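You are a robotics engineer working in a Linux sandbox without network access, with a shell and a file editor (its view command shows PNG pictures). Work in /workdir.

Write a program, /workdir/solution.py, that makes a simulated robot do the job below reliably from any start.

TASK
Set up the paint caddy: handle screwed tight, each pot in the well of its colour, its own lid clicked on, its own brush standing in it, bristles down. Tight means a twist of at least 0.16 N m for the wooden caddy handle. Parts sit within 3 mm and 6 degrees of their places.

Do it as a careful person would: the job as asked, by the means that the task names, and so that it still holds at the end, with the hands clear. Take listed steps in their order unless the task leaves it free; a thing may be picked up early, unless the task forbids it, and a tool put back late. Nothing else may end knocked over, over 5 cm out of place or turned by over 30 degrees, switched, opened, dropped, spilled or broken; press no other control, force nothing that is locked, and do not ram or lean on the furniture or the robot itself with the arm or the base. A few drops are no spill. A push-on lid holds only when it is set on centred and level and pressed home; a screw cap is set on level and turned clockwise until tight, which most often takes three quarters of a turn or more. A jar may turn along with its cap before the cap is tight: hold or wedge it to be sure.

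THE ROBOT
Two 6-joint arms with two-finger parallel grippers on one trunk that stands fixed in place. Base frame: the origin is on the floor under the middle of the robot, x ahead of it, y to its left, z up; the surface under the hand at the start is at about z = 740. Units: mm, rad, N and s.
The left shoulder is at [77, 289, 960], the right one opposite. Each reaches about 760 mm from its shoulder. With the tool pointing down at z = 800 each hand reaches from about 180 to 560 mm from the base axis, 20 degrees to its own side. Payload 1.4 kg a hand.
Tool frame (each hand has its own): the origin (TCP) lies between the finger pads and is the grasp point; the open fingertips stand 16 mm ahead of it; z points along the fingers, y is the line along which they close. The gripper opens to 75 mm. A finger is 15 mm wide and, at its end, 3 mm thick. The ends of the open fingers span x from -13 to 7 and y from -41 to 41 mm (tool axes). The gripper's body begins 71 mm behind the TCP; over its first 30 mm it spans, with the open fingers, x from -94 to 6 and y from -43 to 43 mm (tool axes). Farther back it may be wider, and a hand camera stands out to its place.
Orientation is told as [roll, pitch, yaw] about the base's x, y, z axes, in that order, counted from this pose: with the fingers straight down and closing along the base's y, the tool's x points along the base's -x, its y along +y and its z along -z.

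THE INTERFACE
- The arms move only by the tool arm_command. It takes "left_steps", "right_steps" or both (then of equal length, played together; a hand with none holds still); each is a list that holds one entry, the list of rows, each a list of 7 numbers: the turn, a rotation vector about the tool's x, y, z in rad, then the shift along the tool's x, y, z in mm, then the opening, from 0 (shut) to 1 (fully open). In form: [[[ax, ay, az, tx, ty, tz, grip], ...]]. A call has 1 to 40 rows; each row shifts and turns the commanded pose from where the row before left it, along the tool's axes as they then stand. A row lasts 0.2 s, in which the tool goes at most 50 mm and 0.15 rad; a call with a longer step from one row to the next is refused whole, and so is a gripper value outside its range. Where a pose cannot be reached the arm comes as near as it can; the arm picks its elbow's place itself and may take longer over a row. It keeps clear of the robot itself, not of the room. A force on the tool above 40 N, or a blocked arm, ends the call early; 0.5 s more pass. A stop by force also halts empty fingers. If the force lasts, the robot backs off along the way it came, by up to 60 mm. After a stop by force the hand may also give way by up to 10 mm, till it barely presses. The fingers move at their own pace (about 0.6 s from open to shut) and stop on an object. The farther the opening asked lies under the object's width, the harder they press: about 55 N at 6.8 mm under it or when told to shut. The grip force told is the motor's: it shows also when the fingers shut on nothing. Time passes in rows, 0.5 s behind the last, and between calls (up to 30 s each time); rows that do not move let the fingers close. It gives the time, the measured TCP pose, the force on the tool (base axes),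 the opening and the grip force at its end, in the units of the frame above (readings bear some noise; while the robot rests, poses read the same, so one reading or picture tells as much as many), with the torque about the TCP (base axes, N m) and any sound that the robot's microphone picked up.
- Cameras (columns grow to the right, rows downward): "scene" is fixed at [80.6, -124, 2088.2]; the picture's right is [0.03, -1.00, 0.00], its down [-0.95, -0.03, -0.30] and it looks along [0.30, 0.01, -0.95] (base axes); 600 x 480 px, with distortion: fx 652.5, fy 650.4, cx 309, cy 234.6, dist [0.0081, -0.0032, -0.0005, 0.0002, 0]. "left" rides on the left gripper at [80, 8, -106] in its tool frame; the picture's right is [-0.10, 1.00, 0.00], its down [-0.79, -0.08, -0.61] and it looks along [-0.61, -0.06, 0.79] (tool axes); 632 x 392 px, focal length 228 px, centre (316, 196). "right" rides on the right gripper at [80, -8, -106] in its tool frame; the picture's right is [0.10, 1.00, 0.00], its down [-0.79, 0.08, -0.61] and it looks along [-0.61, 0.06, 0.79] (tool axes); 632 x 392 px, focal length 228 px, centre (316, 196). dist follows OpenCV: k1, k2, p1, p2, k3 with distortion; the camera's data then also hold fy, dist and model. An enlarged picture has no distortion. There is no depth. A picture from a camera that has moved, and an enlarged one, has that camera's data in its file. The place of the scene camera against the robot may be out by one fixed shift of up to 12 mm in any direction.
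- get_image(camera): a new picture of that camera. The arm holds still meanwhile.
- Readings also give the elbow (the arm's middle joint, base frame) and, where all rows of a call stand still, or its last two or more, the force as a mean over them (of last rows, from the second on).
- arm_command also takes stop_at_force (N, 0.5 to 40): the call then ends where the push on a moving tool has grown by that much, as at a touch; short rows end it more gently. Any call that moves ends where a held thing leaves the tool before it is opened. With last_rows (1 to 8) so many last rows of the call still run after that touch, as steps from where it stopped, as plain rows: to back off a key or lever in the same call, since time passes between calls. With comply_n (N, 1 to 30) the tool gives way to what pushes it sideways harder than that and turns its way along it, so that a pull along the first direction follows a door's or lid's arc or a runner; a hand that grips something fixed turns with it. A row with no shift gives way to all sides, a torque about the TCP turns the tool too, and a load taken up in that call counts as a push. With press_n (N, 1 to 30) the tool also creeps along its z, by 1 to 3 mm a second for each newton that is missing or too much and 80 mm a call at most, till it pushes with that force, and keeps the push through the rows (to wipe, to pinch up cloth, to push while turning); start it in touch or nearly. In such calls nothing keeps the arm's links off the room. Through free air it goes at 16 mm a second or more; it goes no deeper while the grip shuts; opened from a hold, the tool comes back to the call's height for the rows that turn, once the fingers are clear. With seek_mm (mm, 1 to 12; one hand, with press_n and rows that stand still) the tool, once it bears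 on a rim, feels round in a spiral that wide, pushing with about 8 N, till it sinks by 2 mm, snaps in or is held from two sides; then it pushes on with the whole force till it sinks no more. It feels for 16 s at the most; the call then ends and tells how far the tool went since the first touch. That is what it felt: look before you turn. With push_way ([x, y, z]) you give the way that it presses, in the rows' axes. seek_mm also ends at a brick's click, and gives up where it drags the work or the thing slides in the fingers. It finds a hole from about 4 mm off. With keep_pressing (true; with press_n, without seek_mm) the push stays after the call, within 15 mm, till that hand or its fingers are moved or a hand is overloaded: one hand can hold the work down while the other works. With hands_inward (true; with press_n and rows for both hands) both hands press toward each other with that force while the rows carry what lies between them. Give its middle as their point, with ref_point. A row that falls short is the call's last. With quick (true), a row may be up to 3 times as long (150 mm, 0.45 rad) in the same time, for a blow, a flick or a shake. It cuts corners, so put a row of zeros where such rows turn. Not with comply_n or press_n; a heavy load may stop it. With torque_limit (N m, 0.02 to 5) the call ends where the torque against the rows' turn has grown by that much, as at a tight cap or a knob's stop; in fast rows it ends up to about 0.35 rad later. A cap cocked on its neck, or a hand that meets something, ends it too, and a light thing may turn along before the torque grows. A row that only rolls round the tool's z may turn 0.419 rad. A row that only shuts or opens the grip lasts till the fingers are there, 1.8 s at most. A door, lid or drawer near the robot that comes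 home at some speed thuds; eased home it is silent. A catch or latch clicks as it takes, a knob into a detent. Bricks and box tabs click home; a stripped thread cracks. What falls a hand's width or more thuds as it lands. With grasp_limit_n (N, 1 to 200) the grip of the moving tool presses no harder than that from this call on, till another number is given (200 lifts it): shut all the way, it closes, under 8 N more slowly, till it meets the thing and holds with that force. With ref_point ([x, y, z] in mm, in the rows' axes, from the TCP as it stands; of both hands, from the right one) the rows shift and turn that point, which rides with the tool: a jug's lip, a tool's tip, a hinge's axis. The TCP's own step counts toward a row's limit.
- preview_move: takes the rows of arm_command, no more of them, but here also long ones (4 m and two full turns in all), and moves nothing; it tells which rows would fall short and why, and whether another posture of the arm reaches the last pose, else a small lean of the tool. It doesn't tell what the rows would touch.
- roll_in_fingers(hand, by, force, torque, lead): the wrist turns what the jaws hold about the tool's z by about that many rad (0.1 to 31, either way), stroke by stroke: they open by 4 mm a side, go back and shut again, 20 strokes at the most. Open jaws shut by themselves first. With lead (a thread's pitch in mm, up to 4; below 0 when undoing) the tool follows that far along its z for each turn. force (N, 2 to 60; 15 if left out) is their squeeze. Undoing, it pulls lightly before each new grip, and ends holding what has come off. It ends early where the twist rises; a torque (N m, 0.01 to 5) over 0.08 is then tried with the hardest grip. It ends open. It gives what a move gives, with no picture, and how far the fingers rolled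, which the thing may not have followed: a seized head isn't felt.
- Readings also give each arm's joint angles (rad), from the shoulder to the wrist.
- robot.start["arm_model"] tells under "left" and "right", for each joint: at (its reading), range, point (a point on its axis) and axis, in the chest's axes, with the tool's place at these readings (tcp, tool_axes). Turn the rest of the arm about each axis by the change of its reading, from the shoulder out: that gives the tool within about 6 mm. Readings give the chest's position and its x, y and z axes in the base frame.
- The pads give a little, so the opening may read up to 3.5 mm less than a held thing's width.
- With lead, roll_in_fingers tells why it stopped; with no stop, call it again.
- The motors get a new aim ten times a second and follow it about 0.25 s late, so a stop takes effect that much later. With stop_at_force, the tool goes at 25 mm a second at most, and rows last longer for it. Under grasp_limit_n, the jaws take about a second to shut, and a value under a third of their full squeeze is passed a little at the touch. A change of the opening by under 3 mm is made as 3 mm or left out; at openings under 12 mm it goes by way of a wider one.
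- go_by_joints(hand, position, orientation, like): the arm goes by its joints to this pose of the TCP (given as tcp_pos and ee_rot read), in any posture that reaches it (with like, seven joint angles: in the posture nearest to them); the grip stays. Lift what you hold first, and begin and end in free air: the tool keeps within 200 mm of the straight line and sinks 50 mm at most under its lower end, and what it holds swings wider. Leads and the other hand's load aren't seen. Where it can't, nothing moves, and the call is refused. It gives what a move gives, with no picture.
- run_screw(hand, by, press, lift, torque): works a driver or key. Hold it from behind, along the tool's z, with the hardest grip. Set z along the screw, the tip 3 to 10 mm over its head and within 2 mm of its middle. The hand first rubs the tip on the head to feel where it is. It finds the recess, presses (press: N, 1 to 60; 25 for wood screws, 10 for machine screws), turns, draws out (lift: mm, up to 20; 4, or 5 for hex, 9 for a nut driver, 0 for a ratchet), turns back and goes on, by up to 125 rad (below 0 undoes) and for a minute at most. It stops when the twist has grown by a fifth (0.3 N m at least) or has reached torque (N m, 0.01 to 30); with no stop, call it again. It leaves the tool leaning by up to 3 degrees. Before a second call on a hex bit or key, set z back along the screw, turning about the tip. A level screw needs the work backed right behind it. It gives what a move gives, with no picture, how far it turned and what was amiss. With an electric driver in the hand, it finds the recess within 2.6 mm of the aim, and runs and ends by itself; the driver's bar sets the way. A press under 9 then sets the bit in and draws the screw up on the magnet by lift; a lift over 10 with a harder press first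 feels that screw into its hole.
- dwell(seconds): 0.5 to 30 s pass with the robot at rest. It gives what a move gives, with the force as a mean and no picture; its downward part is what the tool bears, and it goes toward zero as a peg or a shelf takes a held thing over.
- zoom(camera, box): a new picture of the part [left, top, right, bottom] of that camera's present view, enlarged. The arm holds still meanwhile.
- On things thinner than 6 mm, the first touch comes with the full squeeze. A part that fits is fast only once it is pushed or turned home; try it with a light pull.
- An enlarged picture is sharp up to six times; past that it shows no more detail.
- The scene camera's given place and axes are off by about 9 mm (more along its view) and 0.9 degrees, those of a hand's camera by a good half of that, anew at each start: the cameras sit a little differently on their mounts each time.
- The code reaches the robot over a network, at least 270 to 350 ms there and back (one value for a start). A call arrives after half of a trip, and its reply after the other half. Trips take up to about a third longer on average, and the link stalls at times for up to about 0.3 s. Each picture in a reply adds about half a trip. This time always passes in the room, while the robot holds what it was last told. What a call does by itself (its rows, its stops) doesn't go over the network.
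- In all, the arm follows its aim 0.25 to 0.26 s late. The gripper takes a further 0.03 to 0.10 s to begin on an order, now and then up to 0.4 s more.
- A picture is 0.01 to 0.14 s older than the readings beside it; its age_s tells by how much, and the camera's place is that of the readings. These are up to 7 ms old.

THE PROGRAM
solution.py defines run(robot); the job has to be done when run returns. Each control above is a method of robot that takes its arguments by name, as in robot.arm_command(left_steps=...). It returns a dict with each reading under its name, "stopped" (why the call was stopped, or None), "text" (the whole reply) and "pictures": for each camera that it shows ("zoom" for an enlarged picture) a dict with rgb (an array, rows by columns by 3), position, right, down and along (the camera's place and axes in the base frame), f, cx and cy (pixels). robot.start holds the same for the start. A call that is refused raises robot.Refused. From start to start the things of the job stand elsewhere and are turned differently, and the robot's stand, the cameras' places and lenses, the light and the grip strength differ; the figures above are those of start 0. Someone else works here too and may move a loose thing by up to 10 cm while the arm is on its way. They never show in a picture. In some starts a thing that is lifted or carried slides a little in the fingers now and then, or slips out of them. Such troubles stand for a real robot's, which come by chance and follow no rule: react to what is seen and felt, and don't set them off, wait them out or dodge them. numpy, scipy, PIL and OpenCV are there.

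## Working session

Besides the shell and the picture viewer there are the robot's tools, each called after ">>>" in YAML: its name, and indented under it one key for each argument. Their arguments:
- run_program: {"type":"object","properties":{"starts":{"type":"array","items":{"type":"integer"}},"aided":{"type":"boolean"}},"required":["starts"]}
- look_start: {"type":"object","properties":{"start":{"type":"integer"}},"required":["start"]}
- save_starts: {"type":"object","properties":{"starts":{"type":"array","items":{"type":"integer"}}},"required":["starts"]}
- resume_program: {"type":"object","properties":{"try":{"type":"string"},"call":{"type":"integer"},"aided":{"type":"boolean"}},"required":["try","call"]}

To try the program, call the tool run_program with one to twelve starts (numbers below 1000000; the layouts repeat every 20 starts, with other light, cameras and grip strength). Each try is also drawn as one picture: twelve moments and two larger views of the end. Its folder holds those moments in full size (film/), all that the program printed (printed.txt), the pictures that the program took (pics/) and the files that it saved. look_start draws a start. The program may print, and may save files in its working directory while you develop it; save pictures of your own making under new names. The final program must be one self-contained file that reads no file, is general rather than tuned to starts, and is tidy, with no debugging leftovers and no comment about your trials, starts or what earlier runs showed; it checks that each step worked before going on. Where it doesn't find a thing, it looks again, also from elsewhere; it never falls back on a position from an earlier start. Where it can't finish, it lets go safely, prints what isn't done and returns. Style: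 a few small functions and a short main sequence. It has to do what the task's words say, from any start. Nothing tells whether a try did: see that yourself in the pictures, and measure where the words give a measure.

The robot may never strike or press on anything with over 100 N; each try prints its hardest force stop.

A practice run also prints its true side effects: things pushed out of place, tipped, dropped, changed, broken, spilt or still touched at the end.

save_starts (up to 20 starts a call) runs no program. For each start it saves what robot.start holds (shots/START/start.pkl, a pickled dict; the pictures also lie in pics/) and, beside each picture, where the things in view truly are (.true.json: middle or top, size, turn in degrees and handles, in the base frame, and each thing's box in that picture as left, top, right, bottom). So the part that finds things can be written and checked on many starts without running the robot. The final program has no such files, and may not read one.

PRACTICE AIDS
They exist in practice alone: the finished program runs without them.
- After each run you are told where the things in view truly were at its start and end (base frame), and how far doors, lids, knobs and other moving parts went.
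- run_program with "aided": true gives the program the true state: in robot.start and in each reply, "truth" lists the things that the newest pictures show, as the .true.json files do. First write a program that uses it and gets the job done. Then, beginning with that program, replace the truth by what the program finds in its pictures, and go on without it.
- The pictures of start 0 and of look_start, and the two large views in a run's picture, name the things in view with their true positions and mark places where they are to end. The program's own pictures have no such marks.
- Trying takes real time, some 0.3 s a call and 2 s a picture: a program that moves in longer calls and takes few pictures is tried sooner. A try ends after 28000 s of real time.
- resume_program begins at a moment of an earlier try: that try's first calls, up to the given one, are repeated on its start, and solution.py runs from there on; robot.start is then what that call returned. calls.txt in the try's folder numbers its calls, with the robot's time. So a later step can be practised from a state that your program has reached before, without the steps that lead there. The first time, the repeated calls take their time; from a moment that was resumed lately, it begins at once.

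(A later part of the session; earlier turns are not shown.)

```bash
cd /workdir; cat src/p1_base.py; cat src/p4_world.py
```

```text
"""Set up the paint caddy: handle, pots, lids, brushes.

Each arm first calibrates itself on the caddy. Parts are found by fitting their outlines in the
hand cameras' pictures, moved with planned tilted grasps, and checked after every step.
Units: mm, rad, N. Poses are 4 x 4 matrices in the base frame.
"""
from collections import namedtuple
from contextlib import contextmanager, suppress
from itertools import product

import cv2
import numpy as np
from numpy.linalg import inv, norm
from scipy.ndimage import label, uniform_filter1d
from scipy.spatial.transform import Rotation

TABLE = 740.0
UP = np.array([0.0, 0.0, 1.0])
SIDES = {"left": 1, "right": -1}
COLOURS = ("red", "yellow", "green", "blue")


class Trouble(Exception):
    """A step did not work out."""


# ---------------------------------------------------------------- geometry

def rot(vector):
    return Rotation.from_rotvec(np.array(vector, float)).as_matrix()


def rotvec(matrix):
    return Rotation.from_matrix(matrix).as_rotvec()


def about(axis, angle):
    """Rotation matrices about x (0), y (1) or z (2) for an array of angles."""
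    i, j = (axis + 1) % 3, (axis + 2) % 3
    R = np.zeros(np.shape(angle) + (3, 3))
    R[..., axis, axis] = 1
    R[..., i, i] = R[..., j, j] = np.cos(angle)
    R[..., j, i] = np.sin(angle)
    R[..., i, j] = -np.sin(angle)
    return R


def pose(R=np.eye(3), p=(0, 0, 0)):
    T = np.zeros(np.broadcast_shapes(np.shape(R)[:-2], np.shape(p)[:-1]) + (4, 4))
    T[..., :3, :3], T[..., :3, 3], T[..., 3, 3] = R, p, 1
    return T


def apply(T, points):
    return np.asarray(points, float) @ np.swapaxes(T[..., :3, :3], -1, -2) + (
        T[..., :3, 3] if np.ndim(points) == 1 else T[..., None, :3, 3])


def shifted(T, offset):
    return pose(T[..., :3, :3], T[..., :3, 3] + offset)


def nudged(T, x):
    """The pose moved by a shift and a rotation vector along its own axes."""
    return T @ pose(rot(x[3:]), x[:3])


def difference(A, B):
    """The inverse of nudged: what takes pose A to pose B."""
    D = inv(A) @ B
    return np.concatenate([D[..., :3, 3], rotvec(D[..., :3, :3])], -1)


def unit(v):
    return v / np.maximum(norm(v, axis=-1, keepdims=True), 1e-9)


def tool_pose(position, yaw=0.0, tilt=0.0):
    """Fingers closing level, pointing down but for a tilt toward the direction yaw."""
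    return pose(about(2, yaw) @ about(1, np.pi - np.asarray(tilt)), position)


def between(A, B, step=20.0, turn=0.1):
    """Poses along the straight way from A to B, without A."""
    x = difference(A, B)
    n = int(max(norm(x[:3]) / step, norm(x[3:]) / turn)) + 1
    return np.array([nudged(A, x * k / n) for k in range(1, n + 1)])


def jacobian(f, x, steps):
    value = f(x)
    return value, np.column_stack([(f(x + d) - value) / d.sum() for d in np.diag(steps)])


# ---------------------------------------------------------------- the arms

LOW = np.array([-2.5, -1.45, 0.5, -1.48, 0.15, -2.0])
HIGH = np.array([2.9, 2.0, 2.95, 1.48, 3.0, 2.0])
WRIST = np.array([-44.0, 0.0, -166.3])                         # in the tool frame

FRICTION = np.array([6, 0, 10, 9.5, 9.5, 10.3]) / 1000         # a joint trails its aim by this,
LOADED = np.array([0, 5.3, 1.6, 6, 14, 0]) / 1e5               # and by this per mm of the hand's lever
DROOP = np.array([0, -0.5, -1.5, 2, -8, 0]) / 1e5
STIFFNESS = np.array([80, 80, 80, 10, 10, 10]) * 1000.0        # N mm per rad
WRIST_TORQUE = 1200.0                                          # N mm that a push may ask of it
BACKLASH = np.radians([0.15, 0.08, 0.03, 0.05, 0.12, 0.05])
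SAG = np.radians([0, 1.2, 0.6, 4.5, 5.5, 0]) / 1000            # per mm of the hand's lever


def frames(side, q):
    """Tool pose, and a point and the axis of each joint, for joint angles q."""
    s = SIDES[side]
    q = np.moveaxis(np.asarray(q, float), -1, 0)
    links = [about(2, -s * q[0])]
    for axis, angle in ((1, q[1]), (1, q[2]), (1, q[3]), (0, -s * q[4]), (1, q[5])):
        links.append(links[-1] @ about(axis, angle))
    points = [np.broadcast_to([60.0, 300.0 * s, 960.0], q.shape[1:] + (3,))]
    for R, length in zip(links, ([20, 0, 0], [0, 0, 264], [-60, 0, 245], [0, 0, 74], [0, 0, 0])):
        points.append(points[-1] + R @ np.array(length, float))
    axes = [R[..., k] * sign for R, k, sign in zip(links, (2, 1, 1, 1, 0, 1), (-s, 1, 1, 1, -s, 1))]
    R = links[-1] @ about(0, s * np.pi / 2)
    return pose(R, points[-1] - R @ WRIST), np.stack(points, -2), np.stack(axes, -2)


def levers(side, q):
    """The lever by which the hand's weight turns each joint."""
    T, points, axes = frames(side, q)
    return (np.cross(apply(T, [-35, 0, -100])[..., None, :] - points, -UP) * axes).sum(-1)


def forward(side, q):
    return frames(side, q)[0]


def inverse(side, T):
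    """Joint angles for tool poses; the elbow comes out straight where they are too far."""
    s = SIDES[side]
    x, y, height = np.moveaxis(apply(T, WRIST) - [60, 300 * s, 960], -1, 0)
    swing = np.arctan2(y, x)
    R = about(2, -swing) @ T[..., :3, :3]
    pitch = np.arctan2(R[..., 0, 2], R[..., 2, 2]) % (2 * np.pi)
    yaw = np.arccos(np.clip(-s * R[..., 1, 2], -1, 1))
    rest = about(0, s * yaw) @ about(1, -pitch) @ R
    out, up = np.hypot(x, y) - 20 - 74 * np.sin(pitch), height - 74 * np.cos(pitch)
    fore = np.hypot(60, 245)
    bend = np.arccos(np.clip((out ** 2 + up ** 2 - 264 ** 2 - fore ** 2) / (528 * fore), -1, 1))
    lift = np.arctan2(out, up) - np.arctan2(fore * np.sin(bend), 264 + fore * np.cos(bend))
    elbow = bend + np.arctan2(60, 245)
    roll = np.arctan2(-rest[..., 2, 0], rest[..., 0, 0])
    return np.stack([-s * swing, lift, elbow, pitch - lift - elbow, yaw, roll], -1)


class Arm:
    """One arm, moved by true poses: offsets, sag, backlash and friction are allowed for."""

    def __init__(self, robot, side):
        self.robot, self.side = robot, side
        self.shoulder = np.array([60.0, 300.0 * SIDES[side], 960.0])
        self.errors = np.zeros(18)        # joint offsets, camera seat, sag, base shift and lean
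        self.slack = np.zeros(6)
        self.drift = 0                    # rows played since the commanded pose was last known for sure
        self.load = None                  # the part in the fingers
        self.held = self.gripped = None   # its pose in the tool frame: as last seen, and as it was gripped
        self.q = np.delete(robot.start[side + "_joint angles"], 2)
        self.note(robot.start)
        self.rest()
        self.opening = 75.0
        self.heard = ""
        self.mount = inv(forward(side, self.q)) @ camera_pose(robot.start["pictures"][side])

    def reading(self, reply):
        R = Rotation.from_euler("xyz", reply[self.side + "_ee_rot"]).as_matrix() @ about(1, np.pi)
        return inverse(self.side, pose(R, reply[self.side + "_tcp_pos"]))

    def note(self, reply, passed=()):
        for q in [*passed, self.reading(reply)]:
            self.slack = np.clip(self.slack - (q - self.q), -BACKLASH, BACKLASH)
            self.q = q
        self.force = np.array(reply.get(self.side + "_mean force", reply[self.side + "_contact_force"]))
        self.twist = reply[self.side + "_ft_torque"][2]
        self.width = reply[self.side + "_width"]
        if self.load:
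            self.load.pose = self.tool @ self.held

    def bending(self, q, errors):
        """True joint angles less their readings, backlash aside."""
        return errors[:6] + SAG * (1 + errors[12]) * levers(self.side, q)

    def base(self, errors):
        return nudged(pose(p=self.shoulder), [*errors[13:], 0]) @ pose(p=-self.shoulder)

    def at(self, q, errors=None):
        """The tool's true pose at these joint readings."""
        errors = self.errors if errors is None else errors
        return self.base(errors) @ forward(self.side, q + self.bending(q, errors))

    @property
    def tool(self):
        return self.at(self.q + self.slack)

    @property
    def eye(self):
        """The camera's true pose in the tool frame."""
        return nudged(self.mount, self.errors[6:12])

    def joints(self, T):
        q = inverse(self.side, inv(self.base(self.errors)) @ T)
        return q - self.bending(q, self.errors)

    def room(self, T):
        """How far the nearest joint is from its limit at these poses; below 0 is out of reach."""
        q = self.joints(T)
        return np.minimum(q - LOW, HIGH - q).min(-1)

    def send(self, aims, **options):
        """Play joint aims as rows of round numbers, each making up for the rounding of the last."""
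        rows = []
        for goal in forward(self.side, np.array(aims)):
            for T in between(self.commanded, goal, 47, 0.143):
                x = difference(self.commanded, T)
                x = np.r_[x[:3].round(1), x[3:].round(3)]
                self.commanded = nudged(self.commanded, x)
                rows.append([*x[3:].tolist(), *x[:3].tolist(), self.opening / 75])
        for first in range(0, len(rows), 40):
            reply = self.robot.arm_command(**{self.side + "_steps": [rows[first:first + 40]]}, **options)
            self.heard += " ".join(line for line in reply["text"].splitlines() if line.startswith("heard"))
            self.drift += 1000 if "out of reach" in reply["text"] else len(rows[first:first + 40])
            lost = self.load and ("left the tool" in reply["text"] or reply[self.side + "_width"] < self.width - 6)
            if lost or reply["stopped"]:
                self.load = None if lost else self.load
                self.note(reply)
                self.rest()
                self.drift = 1000
                raise Trouble("a part slipped from the fingers" if lost else reply["stopped"])
        self.aim = np.array(aims[-1])
        return reply

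    def rest(self):
        self.aim, self.way, self.push = self.q.copy(), np.zeros(6), 0.0
        self.commanded = forward(self.side, self.q)

    def anchor(self):
        """Make the commanded pose known again where a stop or many rows left it in doubt. Needs free air."""
        if self.drift < 120:
            return
        T = forward(self.side, self.q)
        angles = Rotation.from_matrix(T[:3, :3] @ about(1, np.pi)).as_euler("xyz")
        with suppress(self.robot.Refused):
            reply = self.robot.go_by_joints(hand=self.side, position=T[:3, 3].tolist(), orientation=angles.tolist(),
                                            like=np.insert(self.q, 2, 0).tolist())
            self.rest()
            self.note(reply)
            self.drift = 0

    def yielding(self, q, pushes):
        """How far the joints give under downward pushes, which lean a little where the wrist is too weak."""
        T, points, axes = frames(self.side, q)
        reach = T[:, None, :3, 3] - points
        out, drop = reach[:, 3] * [1, 1, 0], np.maximum(-reach[:, 3, 2], 50)
        aside = np.clip((pushes * norm(out, axis=1) - WRIST_TORQUE) / drop, 0, 0.3 * pushes)
        forces = unit(out) * aside[:, None] - UP * pushes[:, None]
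        return (np.cross(axes, reach) * forces[:, None]).sum(-1) / STIFFNESS

    def follow(self, path, push=0.0):
        """Move through joint angles, leading each joint by its friction and by a downward push."""
        slack, last, aims, passed = self.slack, self.q + self.slack, [], []
        for q in np.clip(path, LOW, HIGH):
            moving = abs(q - last) > 0.0015
            self.way = np.where(moving, np.sign(q - last), self.way)
            slack = np.where(moving, -self.way * BACKLASH, slack)
            last = np.where(moving, q, last)
            passed.append(last - slack)
            lever = levers(self.side, q)
            aims.append(passed[-1] + self.way * (FRICTION + LOADED * abs(lever)) + DROOP * lever)
        pushes = np.interp(np.arange(1, len(aims) + 1), [0, min(len(aims), 8)], [self.push, push])
        aims, self.push = list(aims + self.yielding(np.array(passed), pushes)), push
        self.note(self.send(aims + aims[-1:] * 2), passed[:-1])

    def line(self, T, step=20.0):
        self.follow(self.joints(between(self.tool, T, step)))

    def swing(self, T):
        """Go to a pose with all joints turning evenly."""
        start, end = self.q + self.slack, self.joints(T)
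        share = np.linspace(0, 1, int(abs(end - start).max() / 0.09) + 4)[1:, None]
        self.follow(start + (end - start) * (share + share ** 2 * (3 - 2 * share)) / 2)

    def settle(self, T, within=1.0):
        for _ in range(3):
            self.line(T, 3)
            if norm(self.tool[:2, 3] - T[:2, 3]) < within:
                break

    def press(self, T, push):
        """Stay over T at the present height, pushing down."""
        self.follow(self.joints(np.array([shifted(T, UP * (self.tool[2, 3] - T[2, 3]))] * 4)), push)

    def grip(self, opening, **options):
        self.opening = float(np.clip(opening, 0, 75))
        self.note(self.send([self.aim] * 2, **options))


def camera_pose(picture):
    axes = np.column_stack([picture[k] for k in ("right", "down", "along")])
    return pose(Rotation.from_matrix(axes).as_matrix(), picture["position"])


# ---------------------------------------------------------------- keeping clear

# Along a finger: z, the x of its far edge, its thickness.
FINGER = [(16.5, -7, 3), (0, -20, 7), (-20, -38, 14), (-35, -55, 21), (-52, -93, 30), (-68, -94, 30)]


def hand_hulls(opening):
    """The hand as convex sets of points in the tool frame."""
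    finger = np.array([[x, opening / 2 + y, z] for z, far, thick in FINGER for x in (7.5, far) for y in (0, thick)])
    body = np.array([[x, y, z] for x in (-94, 8) for y in (-45, 45) for z in (-66, -170)])
    return [finger[k:k + 8] * [1, sign, 1] for k in range(0, 20, 4) for sign in (1, -1)] + [body]


def hand_balls(side, opening):
    """The hand as balls (x, y, z, radius) in the tool frame."""
    balls = []
    for z in np.arange(16.5, -69, -8.5):
        far, thick = (np.interp(-z, [-row[0] for row in FINGER], [row[k] for row in FINGER]) for k in (1, 2))
        balls += [[x, sign * (opening / 2 + y), z, 1] for x in np.linspace(7, far, int((7 - far) / 18) + 2)
                  for y in (0, thick) for sign in (1, -1)]
    balls += [[x, y, -80, 14] for x in np.linspace(-84, -2, 6) for y in np.linspace(-35, 35, 5)]
    balls += [[-44, 0, z, 34] for z in (-110, -140, -170)] + [[x, 0, -117, 10] for x in range(0, 80, 15)]
    return np.array(balls + [[89, 9 * SIDES[side], -118, 25]])


def arm_balls(arm, q):
    """Middles and radii of balls that cover the wrist and the forearm."""
    _, points, axes = frames(arm.side, q)
    elbow, joint, wrist = (points[..., k, :] for k in (2, 3, 4))
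    out = axes[..., 4, :] * SIDES[arm.side]
    return np.stack([wrist + out * 40, wrist + out * 80, joint, (2 * joint + elbow) / 3], -2), [42, 42, 50, 45]


class World:
    """What is known of the table."""

    def __init__(self, arms):
        self.arms = arms
        self.caddy, self.block = Caddy(), Block()
        self.handle = Part("handle", "brown")
        self.pots, self.lids, self.brushes = ([Part(kind, c) for c in COLOURS] for kind in ("pot", "lid", "brush"))
        self.parts = [self.handle, *self.pots, *self.lids, *self.brushes]
        self.spots = []            # where things have stood: table is under them, the leaflet behind them
        self.seated = []           # the parts that are in their places
        self.dead_ends = []        # the tool poses at which a step failed
        self.bold = False          # whether cramped poses will do
        self.surveyed, self.sweeps = False, 0
        self.active = arms[0]      # the arm that moved last

    def set_caddy(self, T):
        self.caddy.pose = T
        for part in self.seated:
            part.pose = self.caddy.place(part)

    @contextmanager
    def supposing(self, poses):
        """Put things elsewhere, or away, for a while."""
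        real = {thing: thing.pose for thing in poses}
        for thing in poses:
            thing.pose = poses[thing]
        yield
        for thing in poses:
            thing.pose = real[thing]

    def things(self):
        return [thing for thing in (self.caddy, self.block, *self.parts) if thing.pose is not None]

    def clearance(self, points, radii, skip=()):
        """The least gap that each set of balls leaves to the things around."""
        gaps = [box_distance(np.eye(4), [-200, -450, 0], [170, 450, 895], points)]
        if self.surveyed:
            ys, spots = np.arange(-900, 900, 20), np.array(self.spots)
            back = (spots[:, 0] + 50 - np.maximum(abs(ys[:, None] - spots[:, 1]) - 40, 0)).max(1)
            back = np.interp(points[..., 1], ys, np.maximum(back, 590))
            gaps.append(back + 0.36 * (points[..., 2] - TABLE) - points[..., 0])
        else:
            gaps.append(points[..., 2] - 895)
        low, high = points.reshape(-1, 3).min(0), points.reshape(-1, 3).max(0)
        for thing in self.things():
            if thing not in skip:
                middle = thing.pose[:3, 3]
                if norm(middle - np.clip(middle, low, high)) < (240 if thing is self.caddy else 170):
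                    gaps.append(thing.distance(points))
        return (np.min(gaps, 0) - radii).min(-1)

    def gap(self, arm, T, opening, skip=()):
        """The least gap around the arm at each of these tool poses; that to the table counts fourfold."""
        balls = hand_balls(arm.side, opening)
        middles, radii = arm_balls(arm, arm.joints(T))
        points, radii = np.concatenate([apply(T, balls[:, :3]), middles], -2), np.r_[balls[:, 3], radii]
        return np.minimum(4 * ((points[..., 2] - radii).min(-1) - TABLE), self.clearance(points, radii, skip))
```

```bash
cd /workdir; cat src/p2_vision.py; cat src/p3_things.py; cat src/p5_cal.py
```

```text
# ---------------------------------------------------------------- seeing

TINTS = {"red": (1, 14, 0.45, 1.2), "yellow": (50, 11, 0.55, 1.2),      # hue, its spread,
         "green": (123, 35, 0.28, 1.2), "blue": (222, 30, 0.35, 1.2),   # saturation from, to
         "pale": (42, 12, 0.17, 0.45), "brown": (28, 9, 0.3, 0.62)}


def ramp(x, width):
    return np.clip(x / width + 0.5, 0, 1)


def sample(image, pixels):
    """Values from 0 to 1 out of an image of whole numbers."""
    values = cv2.remap(image, pixels.astype(np.float32), None, cv2.INTER_LINEAR)
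    return values / np.float32(np.iinfo(image.dtype).max)


class View:
    """A picture with its camera's pose. Pixels that are not free are hidden by the hand."""

    def __init__(self, picture, T, white=None):
        rgb = picture["rgb"].astype(np.float32)
        if white is None:
            top, bottom = rgb.max(2), rgb.min(2)
            grey = (bottom > 0.7 * top) & (top < 250)
            white = np.median(rgb[grey & (top >= np.percentile(top[grey], 50))], 0)
        self.T, self.rgb, self.white = T, picture["rgb"], white
        self.f = np.array([picture["f"], picture.get("fy", picture["f"])])
        self.centre = np.array([picture["cx"], picture["cy"]]) - 0.5
        self.light = np.uint16(cv2.GaussianBlur((rgb / 255) ** 2.2, (0, 0), 0.6) * 65534)
        self.free = np.full(rgb.shape[:2], 255, np.uint8)
        self.maps = {"any": self.free.copy()}

    def map(self, tint):
        """How much each pixel looks like this tint. A glossy one may be washed out."""
        if tint not in self.maps:
            hue, spread, low, high = TINTS[tint.split()[-1]]
            H, S, V = cv2.split(cv2.cvtColor(cv2.GaussianBlur(self.rgb / self.white, (0, 0), 0.6), cv2.COLOR_RGB2HSV))
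            lit = ramp(V - 0.6, 0.3) if tint == "pale" else ramp(V - 0.1, 0.08)
            strong = (ramp(S - low, 0.1) + ramp(S - (0.15 if "glossy" in tint else low), 0.1)) / 2
            like = ramp(spread - abs((H - hue + 180) % 360 - 180), spread * 0.4)
            self.maps[tint] = np.uint8(255 * like * strong * ramp(high - S, 0.1) * lit)
        return self.maps[tint]

    def pixels(self, points):
        v = (points - self.T[:3, 3]) @ self.T[:3, :3]
        u = v[..., :2] / np.maximum(v[..., 2:], 1) * self.f + self.centre
        return np.where(v[..., 2:] > 1, np.clip(u, -2e4, 2e4), -2e4)

    def rays(self, pixels):
        u = (np.asarray(pixels, float) - self.centre) / self.f
        return unit(np.concatenate([u, np.ones_like(u[..., :1])], -1) @ self.T[:3, :3].T)

    def on_level(self, pixels, z):
        rays = self.rays(pixels)
        return self.T[:3, 3] + rays * (z - self.T[2, 3]) / np.minimum(rays[..., 2:], -1e-3)

    def scale(self, point):
        """Pixels per mm at this point."""
        return self.f[0] / max((point - self.T[:3, 3]) @ self.T[:3, 2], 30)

    def cover(self, hulls, margin=0):
        """The pixels that these convex sets of points take up."""
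        mask = np.zeros(self.free.shape, np.uint8)
        for points in hulls:
            u = self.pixels(points)
            u = u[u[:, 0] > -2e4]
            if len(u) > 2:
                cv2.fillConvexPoly(mask, cv2.convexHull(np.int32(u * 8)), 1, shift=3)
        return cv2.dilate(mask, np.ones((2 * int(margin) + 1,) * 2, np.uint8)) > 0

    def edges(self, tints, points, tangents, normals, reach, fine):
        """Look across a predicted outline for where its tint ends or, if fine, for any edge."""
        u, inner = self.pixels(points), self.pixels(points - 2.5 * normals)
        across = unit(self.pixels(points + tangents) - u)[:, ::-1] * [1, -1]
        across *= np.sign(((u - inner) * across).sum(1))[:, None]
        offsets = np.arange(-reach - 4, reach + 4.1, 0.5)
        spots = np.concatenate([u[:, None] + across[:, None] * offsets[:, None], inner[:, None]], 1)
        inside = np.zeros(spots.shape[:2])
        for tint in set(tints):
            inside[tints == tint] = sample(self.map(tint), spots[tints == tint])
        anchor, inside, spots = inside[:, -1:], uniform_filter1d(inside[:, :-1], 5, axis=1), spots[:, :-1]
        light = sample(self.light, spots) * (255 / self.white) ** 2.2
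        contrast = norm(np.gradient(light, axis=1), axis=2)
        sharp = contrast / (uniform_filter1d(norm(light, axis=2), 9, axis=1) + 0.05)
        free = uniform_filter1d(sample(self.free, spots), 11, axis=1) > 0.99
        drop = np.clip(np.roll(inside, 4, 1) - np.roll(inside, -4, 1), 0, 1)
        if fine:
            drop = np.maximum(drop, 0.6 * np.minimum(2 * anchor, 1) * ramp(sharp - 0.035, 0.03))
        drop *= free * (abs(offsets) <= reach)
        row = np.arange(len(u))
        best = np.argmax(drop * sharp ** 0.5 * np.exp(-0.5 * (offsets / reach) ** 2), 1).clip(4, len(offsets) - 5)
        found = drop[row, best] > 0.3
        best += np.argmax(contrast[row[:, None], best[:, None] + np.arange(-2, 3)], 1) - 2
        a, b, c = (contrast[row, best + k] for k in (-1, 0, 1))
        offset = offsets[best] + np.clip((c - a) / np.maximum(2 * b - a - c, 1e-6), -2, 2) / 4
        return u + across * offset[:, None], across, found, free[:, len(offsets) // 2]


def unhidden(points, eye, others):
    """Which points can be seen from eye past the other things."""
    steps = np.r_[2:20:2, 20:200:5]
    sights = points[:, None] + unit(eye - points)[:, None] * steps[:, None]
    clear = np.ones(len(points), bool)
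    for other in others:
        if other.distance(sights[::8, ::3]).min() < 40:
            clear &= (other.distance(sights) > np.minimum(0.15 * steps - 1, 1)).all(1)
    return clear


class Fit:
    """A thing's pose, refined until its outline lies on the edges in the views.

    spread is how far the guess may be off along and about the thing's own axes.
    """

    def __init__(self, thing, views, guess, spread, reach=8.0, others=()):
        spread, x = np.maximum(spread, 1e-6), np.zeros(6)
        others = [other for other in others if other is not thing]
        for stage, share in enumerate((1, 0.7, 0.5, 0.3, 0.15, 0.08, 0)):
            T, seen, self.visible = nudged(guess, x), [], 0
            for view in views:
                outline = thing.outline(apply(inv(T), view.T[:3, 3]))
                clear = unhidden(apply(T, outline[1]), view.T[:3, 3], others)
                if not clear.any():
                    continue
                tints, points, tangents, normals = (column[clear] for column in outline)
                scale = view.scale(T[:3, 3])
                span = np.clip(reach * share * scale, 3, 60)
                u, across, found, free = view.edges(tints, apply(T, points), tangents @ T[:3, :3].T,
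                                                    normals @ T[:3, :3].T, span, stage > 3)
                seen.append((view, points[found], u[found], across[found], max(span / 4, 0.7, scale / 4)))
                self.visible += (free & (found | (tints != "any"))).sum()

            def misses(x):
                T = nudged(guess, x)
                return np.concatenate([[]] + [((view.pixels(apply(T, points)) - u) * across).sum(1) / width
                                              for view, points, u, across, width in seen])

            for _ in range(3):
                miss, J = jacobian(misses, x, [1e-2] * 3 + [1e-4] * 3)
                weighted = J.T / (1 + miss ** 2) ** 1.5
                self.covariance = inv(weighted @ J + np.diag(spread ** -2.0))
                x = x - self.covariance @ (weighted @ miss + x / spread ** 2)
        self.pose = nudged(guess, x)
        self.count, self.weight = int((abs(misses(x)) < 2).sum()), (1 / (1 + misses(x) ** 2)).sum()
        self.share = self.count / max(self.visible, self.count, 1)
        self.seen, self.miss = seen, misses(x)  # DEV

    def good(self, count=25, share=0.6):
        return self.count >= count and self.share >= share


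# ---------------------------------------------------------------- the things

PROFILES = {"pot": [(0, 23.2), (1, 24), (62, 24)],                      # height, radius of what is painted
            "lid": [(0, 27.3), (0.6, 27.8), (19.6, 27.8), (22, 25.7)],
            "brush": [(41.5, 5.8), (92, 5.8), (108, 7.3), (136, 7.3), (148.5, 5)],
            "handle": [(0, 15), (18, 15), (27, 10), (73, 10), (80.5, 17), (96, 18), (100, 17.7), (109, 13)]}
HOLLOW = {"pot": 1, "lid": -1}                                          # the open end, along z


def box_distance(T, low, high, points):
    p = apply(inv(T), points)
    return np.maximum(low - p, p - high).max(-1)


class Part:
    """A pot, lid, brush or handle. Its frame lies in its foot, z along it."""

    def __init__(self, kind, tint):
        self.kind, self.tint, self.name = kind, tint, f"{tint} {kind}"
        self.profile = np.array(PROFILES[kind], float)
        self.length = self.profile[-1, 0]
        self.pose = self.home = None      # where it is, and where it was last taken from

    def radius(self, z):
        return np.interp(z, *self.profile.T)

    def depth(self, p, foot=0):
        """Distance from the surface for points in its own frame, below 0 inside."""
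        return np.maximum(np.hypot(p[..., 0], p[..., 1]) - self.radius(p[..., 2]),
                          np.maximum(foot - p[..., 2], p[..., 2] - self.length))

    def painted(self, p):
        return self.depth(p, self.profile[0, 0])

    def distance(self, points):
        return self.depth(apply(inv(self.pose), points))

    def hull(self, T=None):
        ring = ellipse(0, 0, 1, 1, 12)[0]
        rings = [ring * self.radius(z) + UP * z for z in np.unique([0, *self.profile[:, 0]])]
        return apply(self.pose if T is None else T, np.vstack(rings))

    def outline(self, eye):
        """Points of the silhouette seen from eye, with their tangents and outward normals."""
        sides = np.diff(self.profile, axis=0)
        faces = np.vstack([[-1, 0], unit(sides)[:, ::-1] * [-1, 1], [1, 0]])      # normals: up, out
        ring, rows = ellipse(0, 0, 1, 1, 64)[0], []
        for (z, r), below, above in zip(self.profile, faces, faces[1:]):
            points, normals = ring * r + UP * z, [ring * out + UP * up for up, out in (below, above)]
            edge = np.prod([((eye - points) * n).sum(1) for n in normals], 0) < 0
            rows += list(zip(points[edge], np.cross(ring, UP)[edge], unit(sum(normals))[edge]))[::1 if r > 9 else 2]
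        for (z, r), side, (up, out) in zip(self.profile, sides, faces[1:]):
            cos = (out * r - up * (eye[2] - z)) / (out * np.hypot(*eye[:2]))
            for turn in [np.arccos(cos), -np.arccos(cos)] if abs(cos) < 1 else []:
                way = about(2, np.arctan2(eye[1], eye[0]) + turn)[:, 0]
                along = way * side[1] + UP * side[0]
                rows += [(way * r + UP * z + along * share, unit(along), way * out + UP * up)
                         for share in np.arange(1.5, norm(side) - 1, 2.5) / norm(side)]
        points, tangents, normals = (np.array(column) for column in zip(*rows))
        sights = (points + normals)[:, None] + unit(eye - points)[:, None] * np.arange(-120, 120, 3.0)[:, None]
        keep = self.painted(sights).min(1) > 0
        tints = np.full(len(points), "glossy " + self.tint if self.tint in COLOURS else self.tint)
        outline = [column[keep] for column in (tints, points, tangents, normals)]
        return self.with_glare(outline, eye) if self.kind in HOLLOW else outline

    def with_glare(self, outline, eye):
        """Seen at a low angle, the closed end shines: its rim then is an edge all round, of no sure tint."""
        end, ring = -HOLLOW[self.kind], ellipse(0, 0, 1, 1, 64)[0]
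        z, r = self.profile[-1 if end > 0 else 0]
        if not 0 < end * unit(eye - UP * z)[2] < 0.45:
            return outline
        rim = np.full(len(ring), "any"), ring * r + UP * z, np.cross(ring, UP), unit(ring + UP * end)
        return [np.concatenate([old[outline[1][:, 2] != z], new]) for old, new in zip(outline, rim)]


class Box:
    """A wooden box. Its frame lies in the middle of its top, x along it."""
    pose = None

    def depth(self, p):
        return np.maximum((abs(p[..., :2]) - self.HALF).max(-1), abs(p[..., 2] + self.HEIGHT / 2) - self.HEIGHT / 2)

    painted = depth

    def distance(self, points):
        return self.depth(apply(inv(self.pose), points))

    def hull(self, T=None):
        corners = np.array(list(product((-1, 1), (-1, 1), (-1, 0)))) * [*self.HALF, self.HEIGHT]
        return apply(self.pose if T is None else T, corners)


class Block(Box):
    """The block that the brushes come in."""
    HALF, HEIGHT = np.array([95.0, 28.0]), 48.0
    kind, tint, name = "block", "brown", "brush block"

    def outline(self, eye):
        half, middle, axes, rows = np.r_[self.HALF, self.HEIGHT / 2], -UP * self.HEIGHT / 2, np.eye(3), []
        for k, signs in product(range(3), product((-1, 1), repeat=2)):
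            faces = np.delete(axes, k, 0) * np.array(signs)[:, None]
            edge = middle + faces.sum(0) * half
            if np.prod(faces @ (eye - edge)) < 0:
                rows += [(edge + axes[k] * t, axes[k], unit(faces.sum(0))) for t in np.arange(5 - half[k], half[k] - 4, 4)]
        return (np.array([self.tint] * len(rows)), *(np.array(column) for column in zip(*rows)))


def ellipse(x, y, a, b, n):
    t = np.linspace(0, 2 * np.pi, n, endpoint=False)
    return np.c_[x + a * np.cos(t), y + b * np.sin(t), 0 * t], unit(np.c_[b * np.cos(t), a * np.sin(t), 0 * t])


class Caddy(Box):
    HALF, HEIGHT, ROW = np.array([175.6, 45.7]), 32.0, 6.05
    WELLS = dict(zip(COLOURS, (-137.0, -62.0, 62.0, 137.0)))
    SEATS = {"handle": 0.0, "pot": -24.0, "lid": 28.0, "brush": -21.0}
    kind, tint, name = "caddy", "pale", "caddy"

    def place(self, part):
        """Where this part belongs."""
        return self.pose @ pose(p=[self.WELLS.get(part.tint, 0), self.ROW, self.SEATS[part.kind]])

    def outline(self, eye):
        parts = []
        for colour, x in self.WELLS.items():
            points, normals = ellipse(x, self.ROW, 26.45, 26.45, 32)
            parts += [("pale", points, -normals), (colour, *ellipse(x, -33.35, 19.65, 8.95, 20))]
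        for sign in (1, -1):
            for axis, n in ((0, 10), (1, 40)):
                points, normals = np.zeros((2, n, 3))
                points[:, axis], normals[:, axis] = sign * self.HALF[axis], sign
                points[:, 1 - axis] = np.linspace(-1, 1, n) * (self.HALF[1 - axis] - 9)
                parts.append(("pale", points, normals))
        tints = np.concatenate([[tint] * len(points) for tint, points, _ in parts])
        points, normals = (np.vstack([part[k] for part in parts]) for k in (1, 2))
        return tints, points, np.cross(normals, UP), normals

    def search(self, view, middle, span, yaws, scales=(1,)):
        """The pose near middle at which the caddy's top best matches the view, seen from above."""
        cell, half = 4.0, 48
        xs, ys = (middle[k] + np.arange(-span[k] - cell * half, span[k] + cell * half + 1, cell) for k in (0, 1))
        u = view.pixels(np.stack(np.meshgrid(xs, ys, [TABLE + self.HEIGHT]), -1)[:, :, 0])
        code = {"pale": (1, 0, 0), "red": (0, 1, 0), "green": (0, -1, 0), "yellow": (0, 0, 1), "blue": (0, 0, -1)}
        plan = sum(sample(view.map(tint) & view.free, u)[..., None] * np.float32(c) for tint, c in code.items())
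        plan = cv2.GaussianBlur(plan, (0, 0), 1)
        grid = np.stack(np.meshgrid(*[np.arange(-half, half + 1) * cell] * 2), -1)
        best = (-np.inf, None)
        for yaw in yaws:
            for scale in scales:
                local = grid @ about(2, yaw)[:2, :2] / scale
                stencil = np.zeros(grid.shape[:2] + (3,), np.float32)
                stencil[(abs(local) < self.HALF + 12).all(-1), 0] = -1
                stencil[(abs(local) < self.HALF).all(-1), 0] = 1
                for colour, x in self.WELLS.items():
                    stencil[norm(local - [x, self.ROW], axis=-1) < 26, 0] = -1
                    stencil[norm((local - [x, -33]) / [20, 9], axis=-1) < 1] = 5 * np.array(code[colour])
                _, score, _, (i, j) = cv2.minMaxLoc(cv2.matchTemplate(plan, stencil, cv2.TM_CCORR) / scale ** 2)
                if score > best[0]:
                    best = score, pose(about(2, yaw), [xs[i + half], ys[j + half], TABLE + self.HEIGHT])
        return best[1]


def levelled(T):
    """The pose nearest to T in which the caddy stands on the table."""
    return pose(about(2, np.arctan2(T[1, 0], T[0, 0])), [T[0, 3], T[1, 3], TABLE + Caddy.HEIGHT])


# ---------------------------------------------------------------- looking and calibrating

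def look(arm, points=None):
    """A view from the hand's camera, enlarged on these points if any are given."""
    if points is None:
        picture = arm.robot.get_image(camera=arm.side)["pictures"][arm.side]
    else:
        u = arm.lens.pixels(apply(inv(arm.tool @ arm.eye), points))
        size = np.array(arm.lens.free.shape[::-1])
        low, high = np.clip(u.min(0), 0, size), np.clip(u.max(0), 0, size)
        half = (size - 0.01) * np.clip(((high - low) / size).max(), 0.2, 1) / 2
        middle = np.clip((low + high) / 2, half, size - half)
        box = np.r_[middle - half, middle + half].tolist()
        picture = arm.robot.zoom(camera=arm.side, box=box)["pictures"]["zoom"]
    q = inverse(arm.side, camera_pose(picture) @ inv(arm.mount)) + arm.slack
    view = View(picture, arm.at(q) @ arm.eye, None if points is None else arm.white)
    view.q, view.tool, arm.white = q, arm.at(q), view.white
    view.free[view.cover([apply(view.tool, h) for h in hand_hulls(arm.width)], arm.doubt * view.f[0] / 130)] = 0
    return view


def fan(arm):
    """Poses high over the arm's half of the table, from which its camera sweeps it."""
    s = SIDES[arm.side]
    return [tool_pose([x, y * s, 980], yaw * s, tilt) for x, y, yaw, tilt in
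            ((270, 480, -0.9, 0), (280, 450, 0.3, 0), (400, 520, 0.6, 0.3), (490, 400, 0, 0.5), (400, 300, 0, 0.15),
             (490, 100, -0.2, 0.5), (380, 100, -0.3, 0.15), (280, 100, -0.4, 0), (260, 150, -1.4, 0), (260, 130, 0.9, 0))]


def parking(arm):
    s = SIDES[arm.side]
    return tool_pose([240, 500 * s, 1040], 0.7 * s, 0.3)


def spot_caddy(world, view, anywhere):
    """Search a view for the caddy, near its last place or anywhere, and fit it freely."""
    caddy = world.caddy
    if anywhere:
        guess = caddy.search(view, (480, view.T[1, 3]), (220, 420), np.radians(np.arange(0, 360, 8)), (0.92, 1.08))
    else:
        yaws = np.arctan2(caddy.pose[1, 0], caddy.pose[0, 0]) + np.linspace(-0.2, 0.2, 7)
        guess = caddy.search(view, caddy.pose[:3, 3], (110, 110), yaws, (0.88, 1, 1.14))
    return Fit(caddy, [view], guess, [30] * 3 + [0.1] * 3, 20)


def find_caddy(world, arm):
    for T in np.roll(fan(arm), -4, 0):
        arm.swing(T)
        view = look(arm)
        fit = spot_caddy(world, view, True)
        shot(view, 'find: %d %.2f' % (fit.count, fit.share), [fit], [(world.caddy, fit.pose)])  # DEV
        if fit.good(130, 0.75):
            world.caddy.pose = levelled(fit.pose)
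            return
    if world.caddy.pose is None:
        raise Trouble("the caddy is not to be seen")


def solve_errors(arm, sightings, caddy, freedom):
    """Fit the arm's errors, and the caddy's place on the table as far as it is free, to the sightings.

    A sighting holds joint readings, the caddy in the camera's frame and its covariance.
    """
    Q, seen, covariances = (np.array(column) for column in zip(*sightings))
    spread = np.r_[[0.03, 0.015, 0.015, 0.05, 0.05, 0.05], [7] * 3, [0.006] * 3, 0.2, [10, 10, 15], [0.015] * 2,
                   np.array([100, 100, 0.3]) * freedom]

    def placed(x):
        return nudged(caddy, [x[18], x[19], 0, 0, 0, x[20]])

    def misses(x, dq=0):
        return difference(seen, inv(arm.at(Q + dq, x[:18]) @ nudged(arm.mount, x[6:12])) @ placed(x))

    x = np.r_[arm.errors, 0, 0, 0]
    loose = np.stack([misses(x, dq) - misses(x) for dq in np.eye(6) * 0.001], -1)
    weights = inv(np.linalg.cholesky(2 * covariances + loose @ loose.swapaxes(1, 2)))
    for _ in range(4):
        miss, J = jacobian(lambda x: np.r_[(weights @ misses(x)[..., None]).ravel(), x / spread], x, spread * 1e-3)
        x = x - spread * np.linalg.lstsq(J * spread, miss, rcond=None)[0]
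    arm.errors = x[:18]
    return placed(x), norm(miss[:-len(x)].reshape(-1, 6), axis=1)


def calibration_poses(arm, caddy, count):
    """Poses high over the table from which the caddy is in view, as unlike each other as can be."""
    rng, n, aim = np.random.default_rng(0), 8000, caddy.pose[:3, 3]
    places = rng.uniform([220, aim[1] - 350, 940], [520, aim[1] + 350, 1020], (n, 3))
    T = tool_pose(places, rng.uniform(-2, 2, n), rng.uniform(-0.4, 0.9, n)) @ pose(about(0, rng.uniform(-0.5, 0.5, n)))
    T = T[(arm.room(T) > 0.08) & (T[:, 1, 3] * SIDES[arm.side] > -150)]
    corners = apply(caddy.pose, [[x, y, 0] for x in (-150, 0, 150) for y in (-45, 45)])
    u = arm.lens.pixels(apply(inv(T @ arm.eye), corners))
    inside = ((u > [30, 15]) & (u < [600, 150])).all(-1).sum(-1)
    eye = (T @ arm.eye)[:, :3, 3]
    keep = (inside >= 4) & (eye[:, 2] > 970) & (unit(eye - aim)[:, 2] > 0.45) & (eye[:, 0] > 170)
    T, q, near = T[keep], arm.joints(T[keep]), 1 - norm(eye[keep] - aim, axis=1) / 1000
    chosen = [int(np.argmax(near))]
    while len(chosen) < count:
        chosen.append(int(np.argmax(norm(q[:, None] - q[chosen], axis=2).min(1) * near)))
    return T[[chosen[0]] + sorted(chosen[1:], key=lambda i: q[i, 5])]


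def sight_caddy(world, arm):
    """Look at the caddy from many poses, fitting the arm's errors on the way."""
    for attempt in range(3):
        if attempt or world.caddy.pose is None:
            find_caddy(world, arm)
        sightings = []
        for T in calibration_poses(arm, world.caddy, 11):
            arm.swing(T)
            view = look(arm)
            fit = spot_caddy(world, view, False)
            shot(view, 'cal: %d %.2f' % (fit.count, fit.share), [fit], [(world.caddy, fit.pose)])  # DEV
            if fit.good(90, 0.75):
                sightings.append((view.q, inv(view.T) @ fit.pose, fit.covariance))
                world.caddy.pose, misses = solve_errors(arm, sightings, world.caddy.pose, 1)
        print('cal', arm.side, misses, world.caddy.pose[:2, 3], np.degrees(arm.errors[:6]), arm.errors[6:9], arm.errors[12:16], np.degrees(arm.errors[16:]))  # DEV
        if len(sightings) >= 6 and max(misses) < 5:
            arm.swing(parking(arm))
            return sightings, world.caddy.pose
    raise Trouble(f"the {arm.side} arm could not be calibrated")


def calibrate(world):
    """Calibrate both arms in one frame. The first makes sure that the caddy stayed where it was."""
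    left, right = world.arms
    for arm in world.arms:
        arm.swing(parking(arm))
    for _ in range(3):
        (first, A), (second, B) = sight_caddy(world, left), sight_caddy(world, right)
        for arm, sightings in ((left, first), (right, second)):
            world.caddy.pose, _ = solve_errors(arm, sightings, nudged(A, difference(A, B) / 2), 1e-4)
            arm.doubt = 1
        left.swing(calibration_poses(left, world.caddy, 1)[0])
        fit = spot_caddy(world, look(left), False)
        left.swing(parking(left))
        print('check', fit.count, fit.share, difference(world.caddy.pose, fit.pose))  # DEV
        if fit.good(90, 0.75) and norm(fit.pose[:2, 3] - world.caddy.pose[:2, 3]) < 6:
            return
    raise Trouble("the caddy does not keep still")


def make_arms(robot):
    arms = [Arm(robot, side) for side in SIDES]
    for arm in arms:
        arm.lens, arm.doubt = View(robot.start["pictures"][arm.side], np.eye(4)), 12
        arm.white = arm.lens.white
    return arms
```

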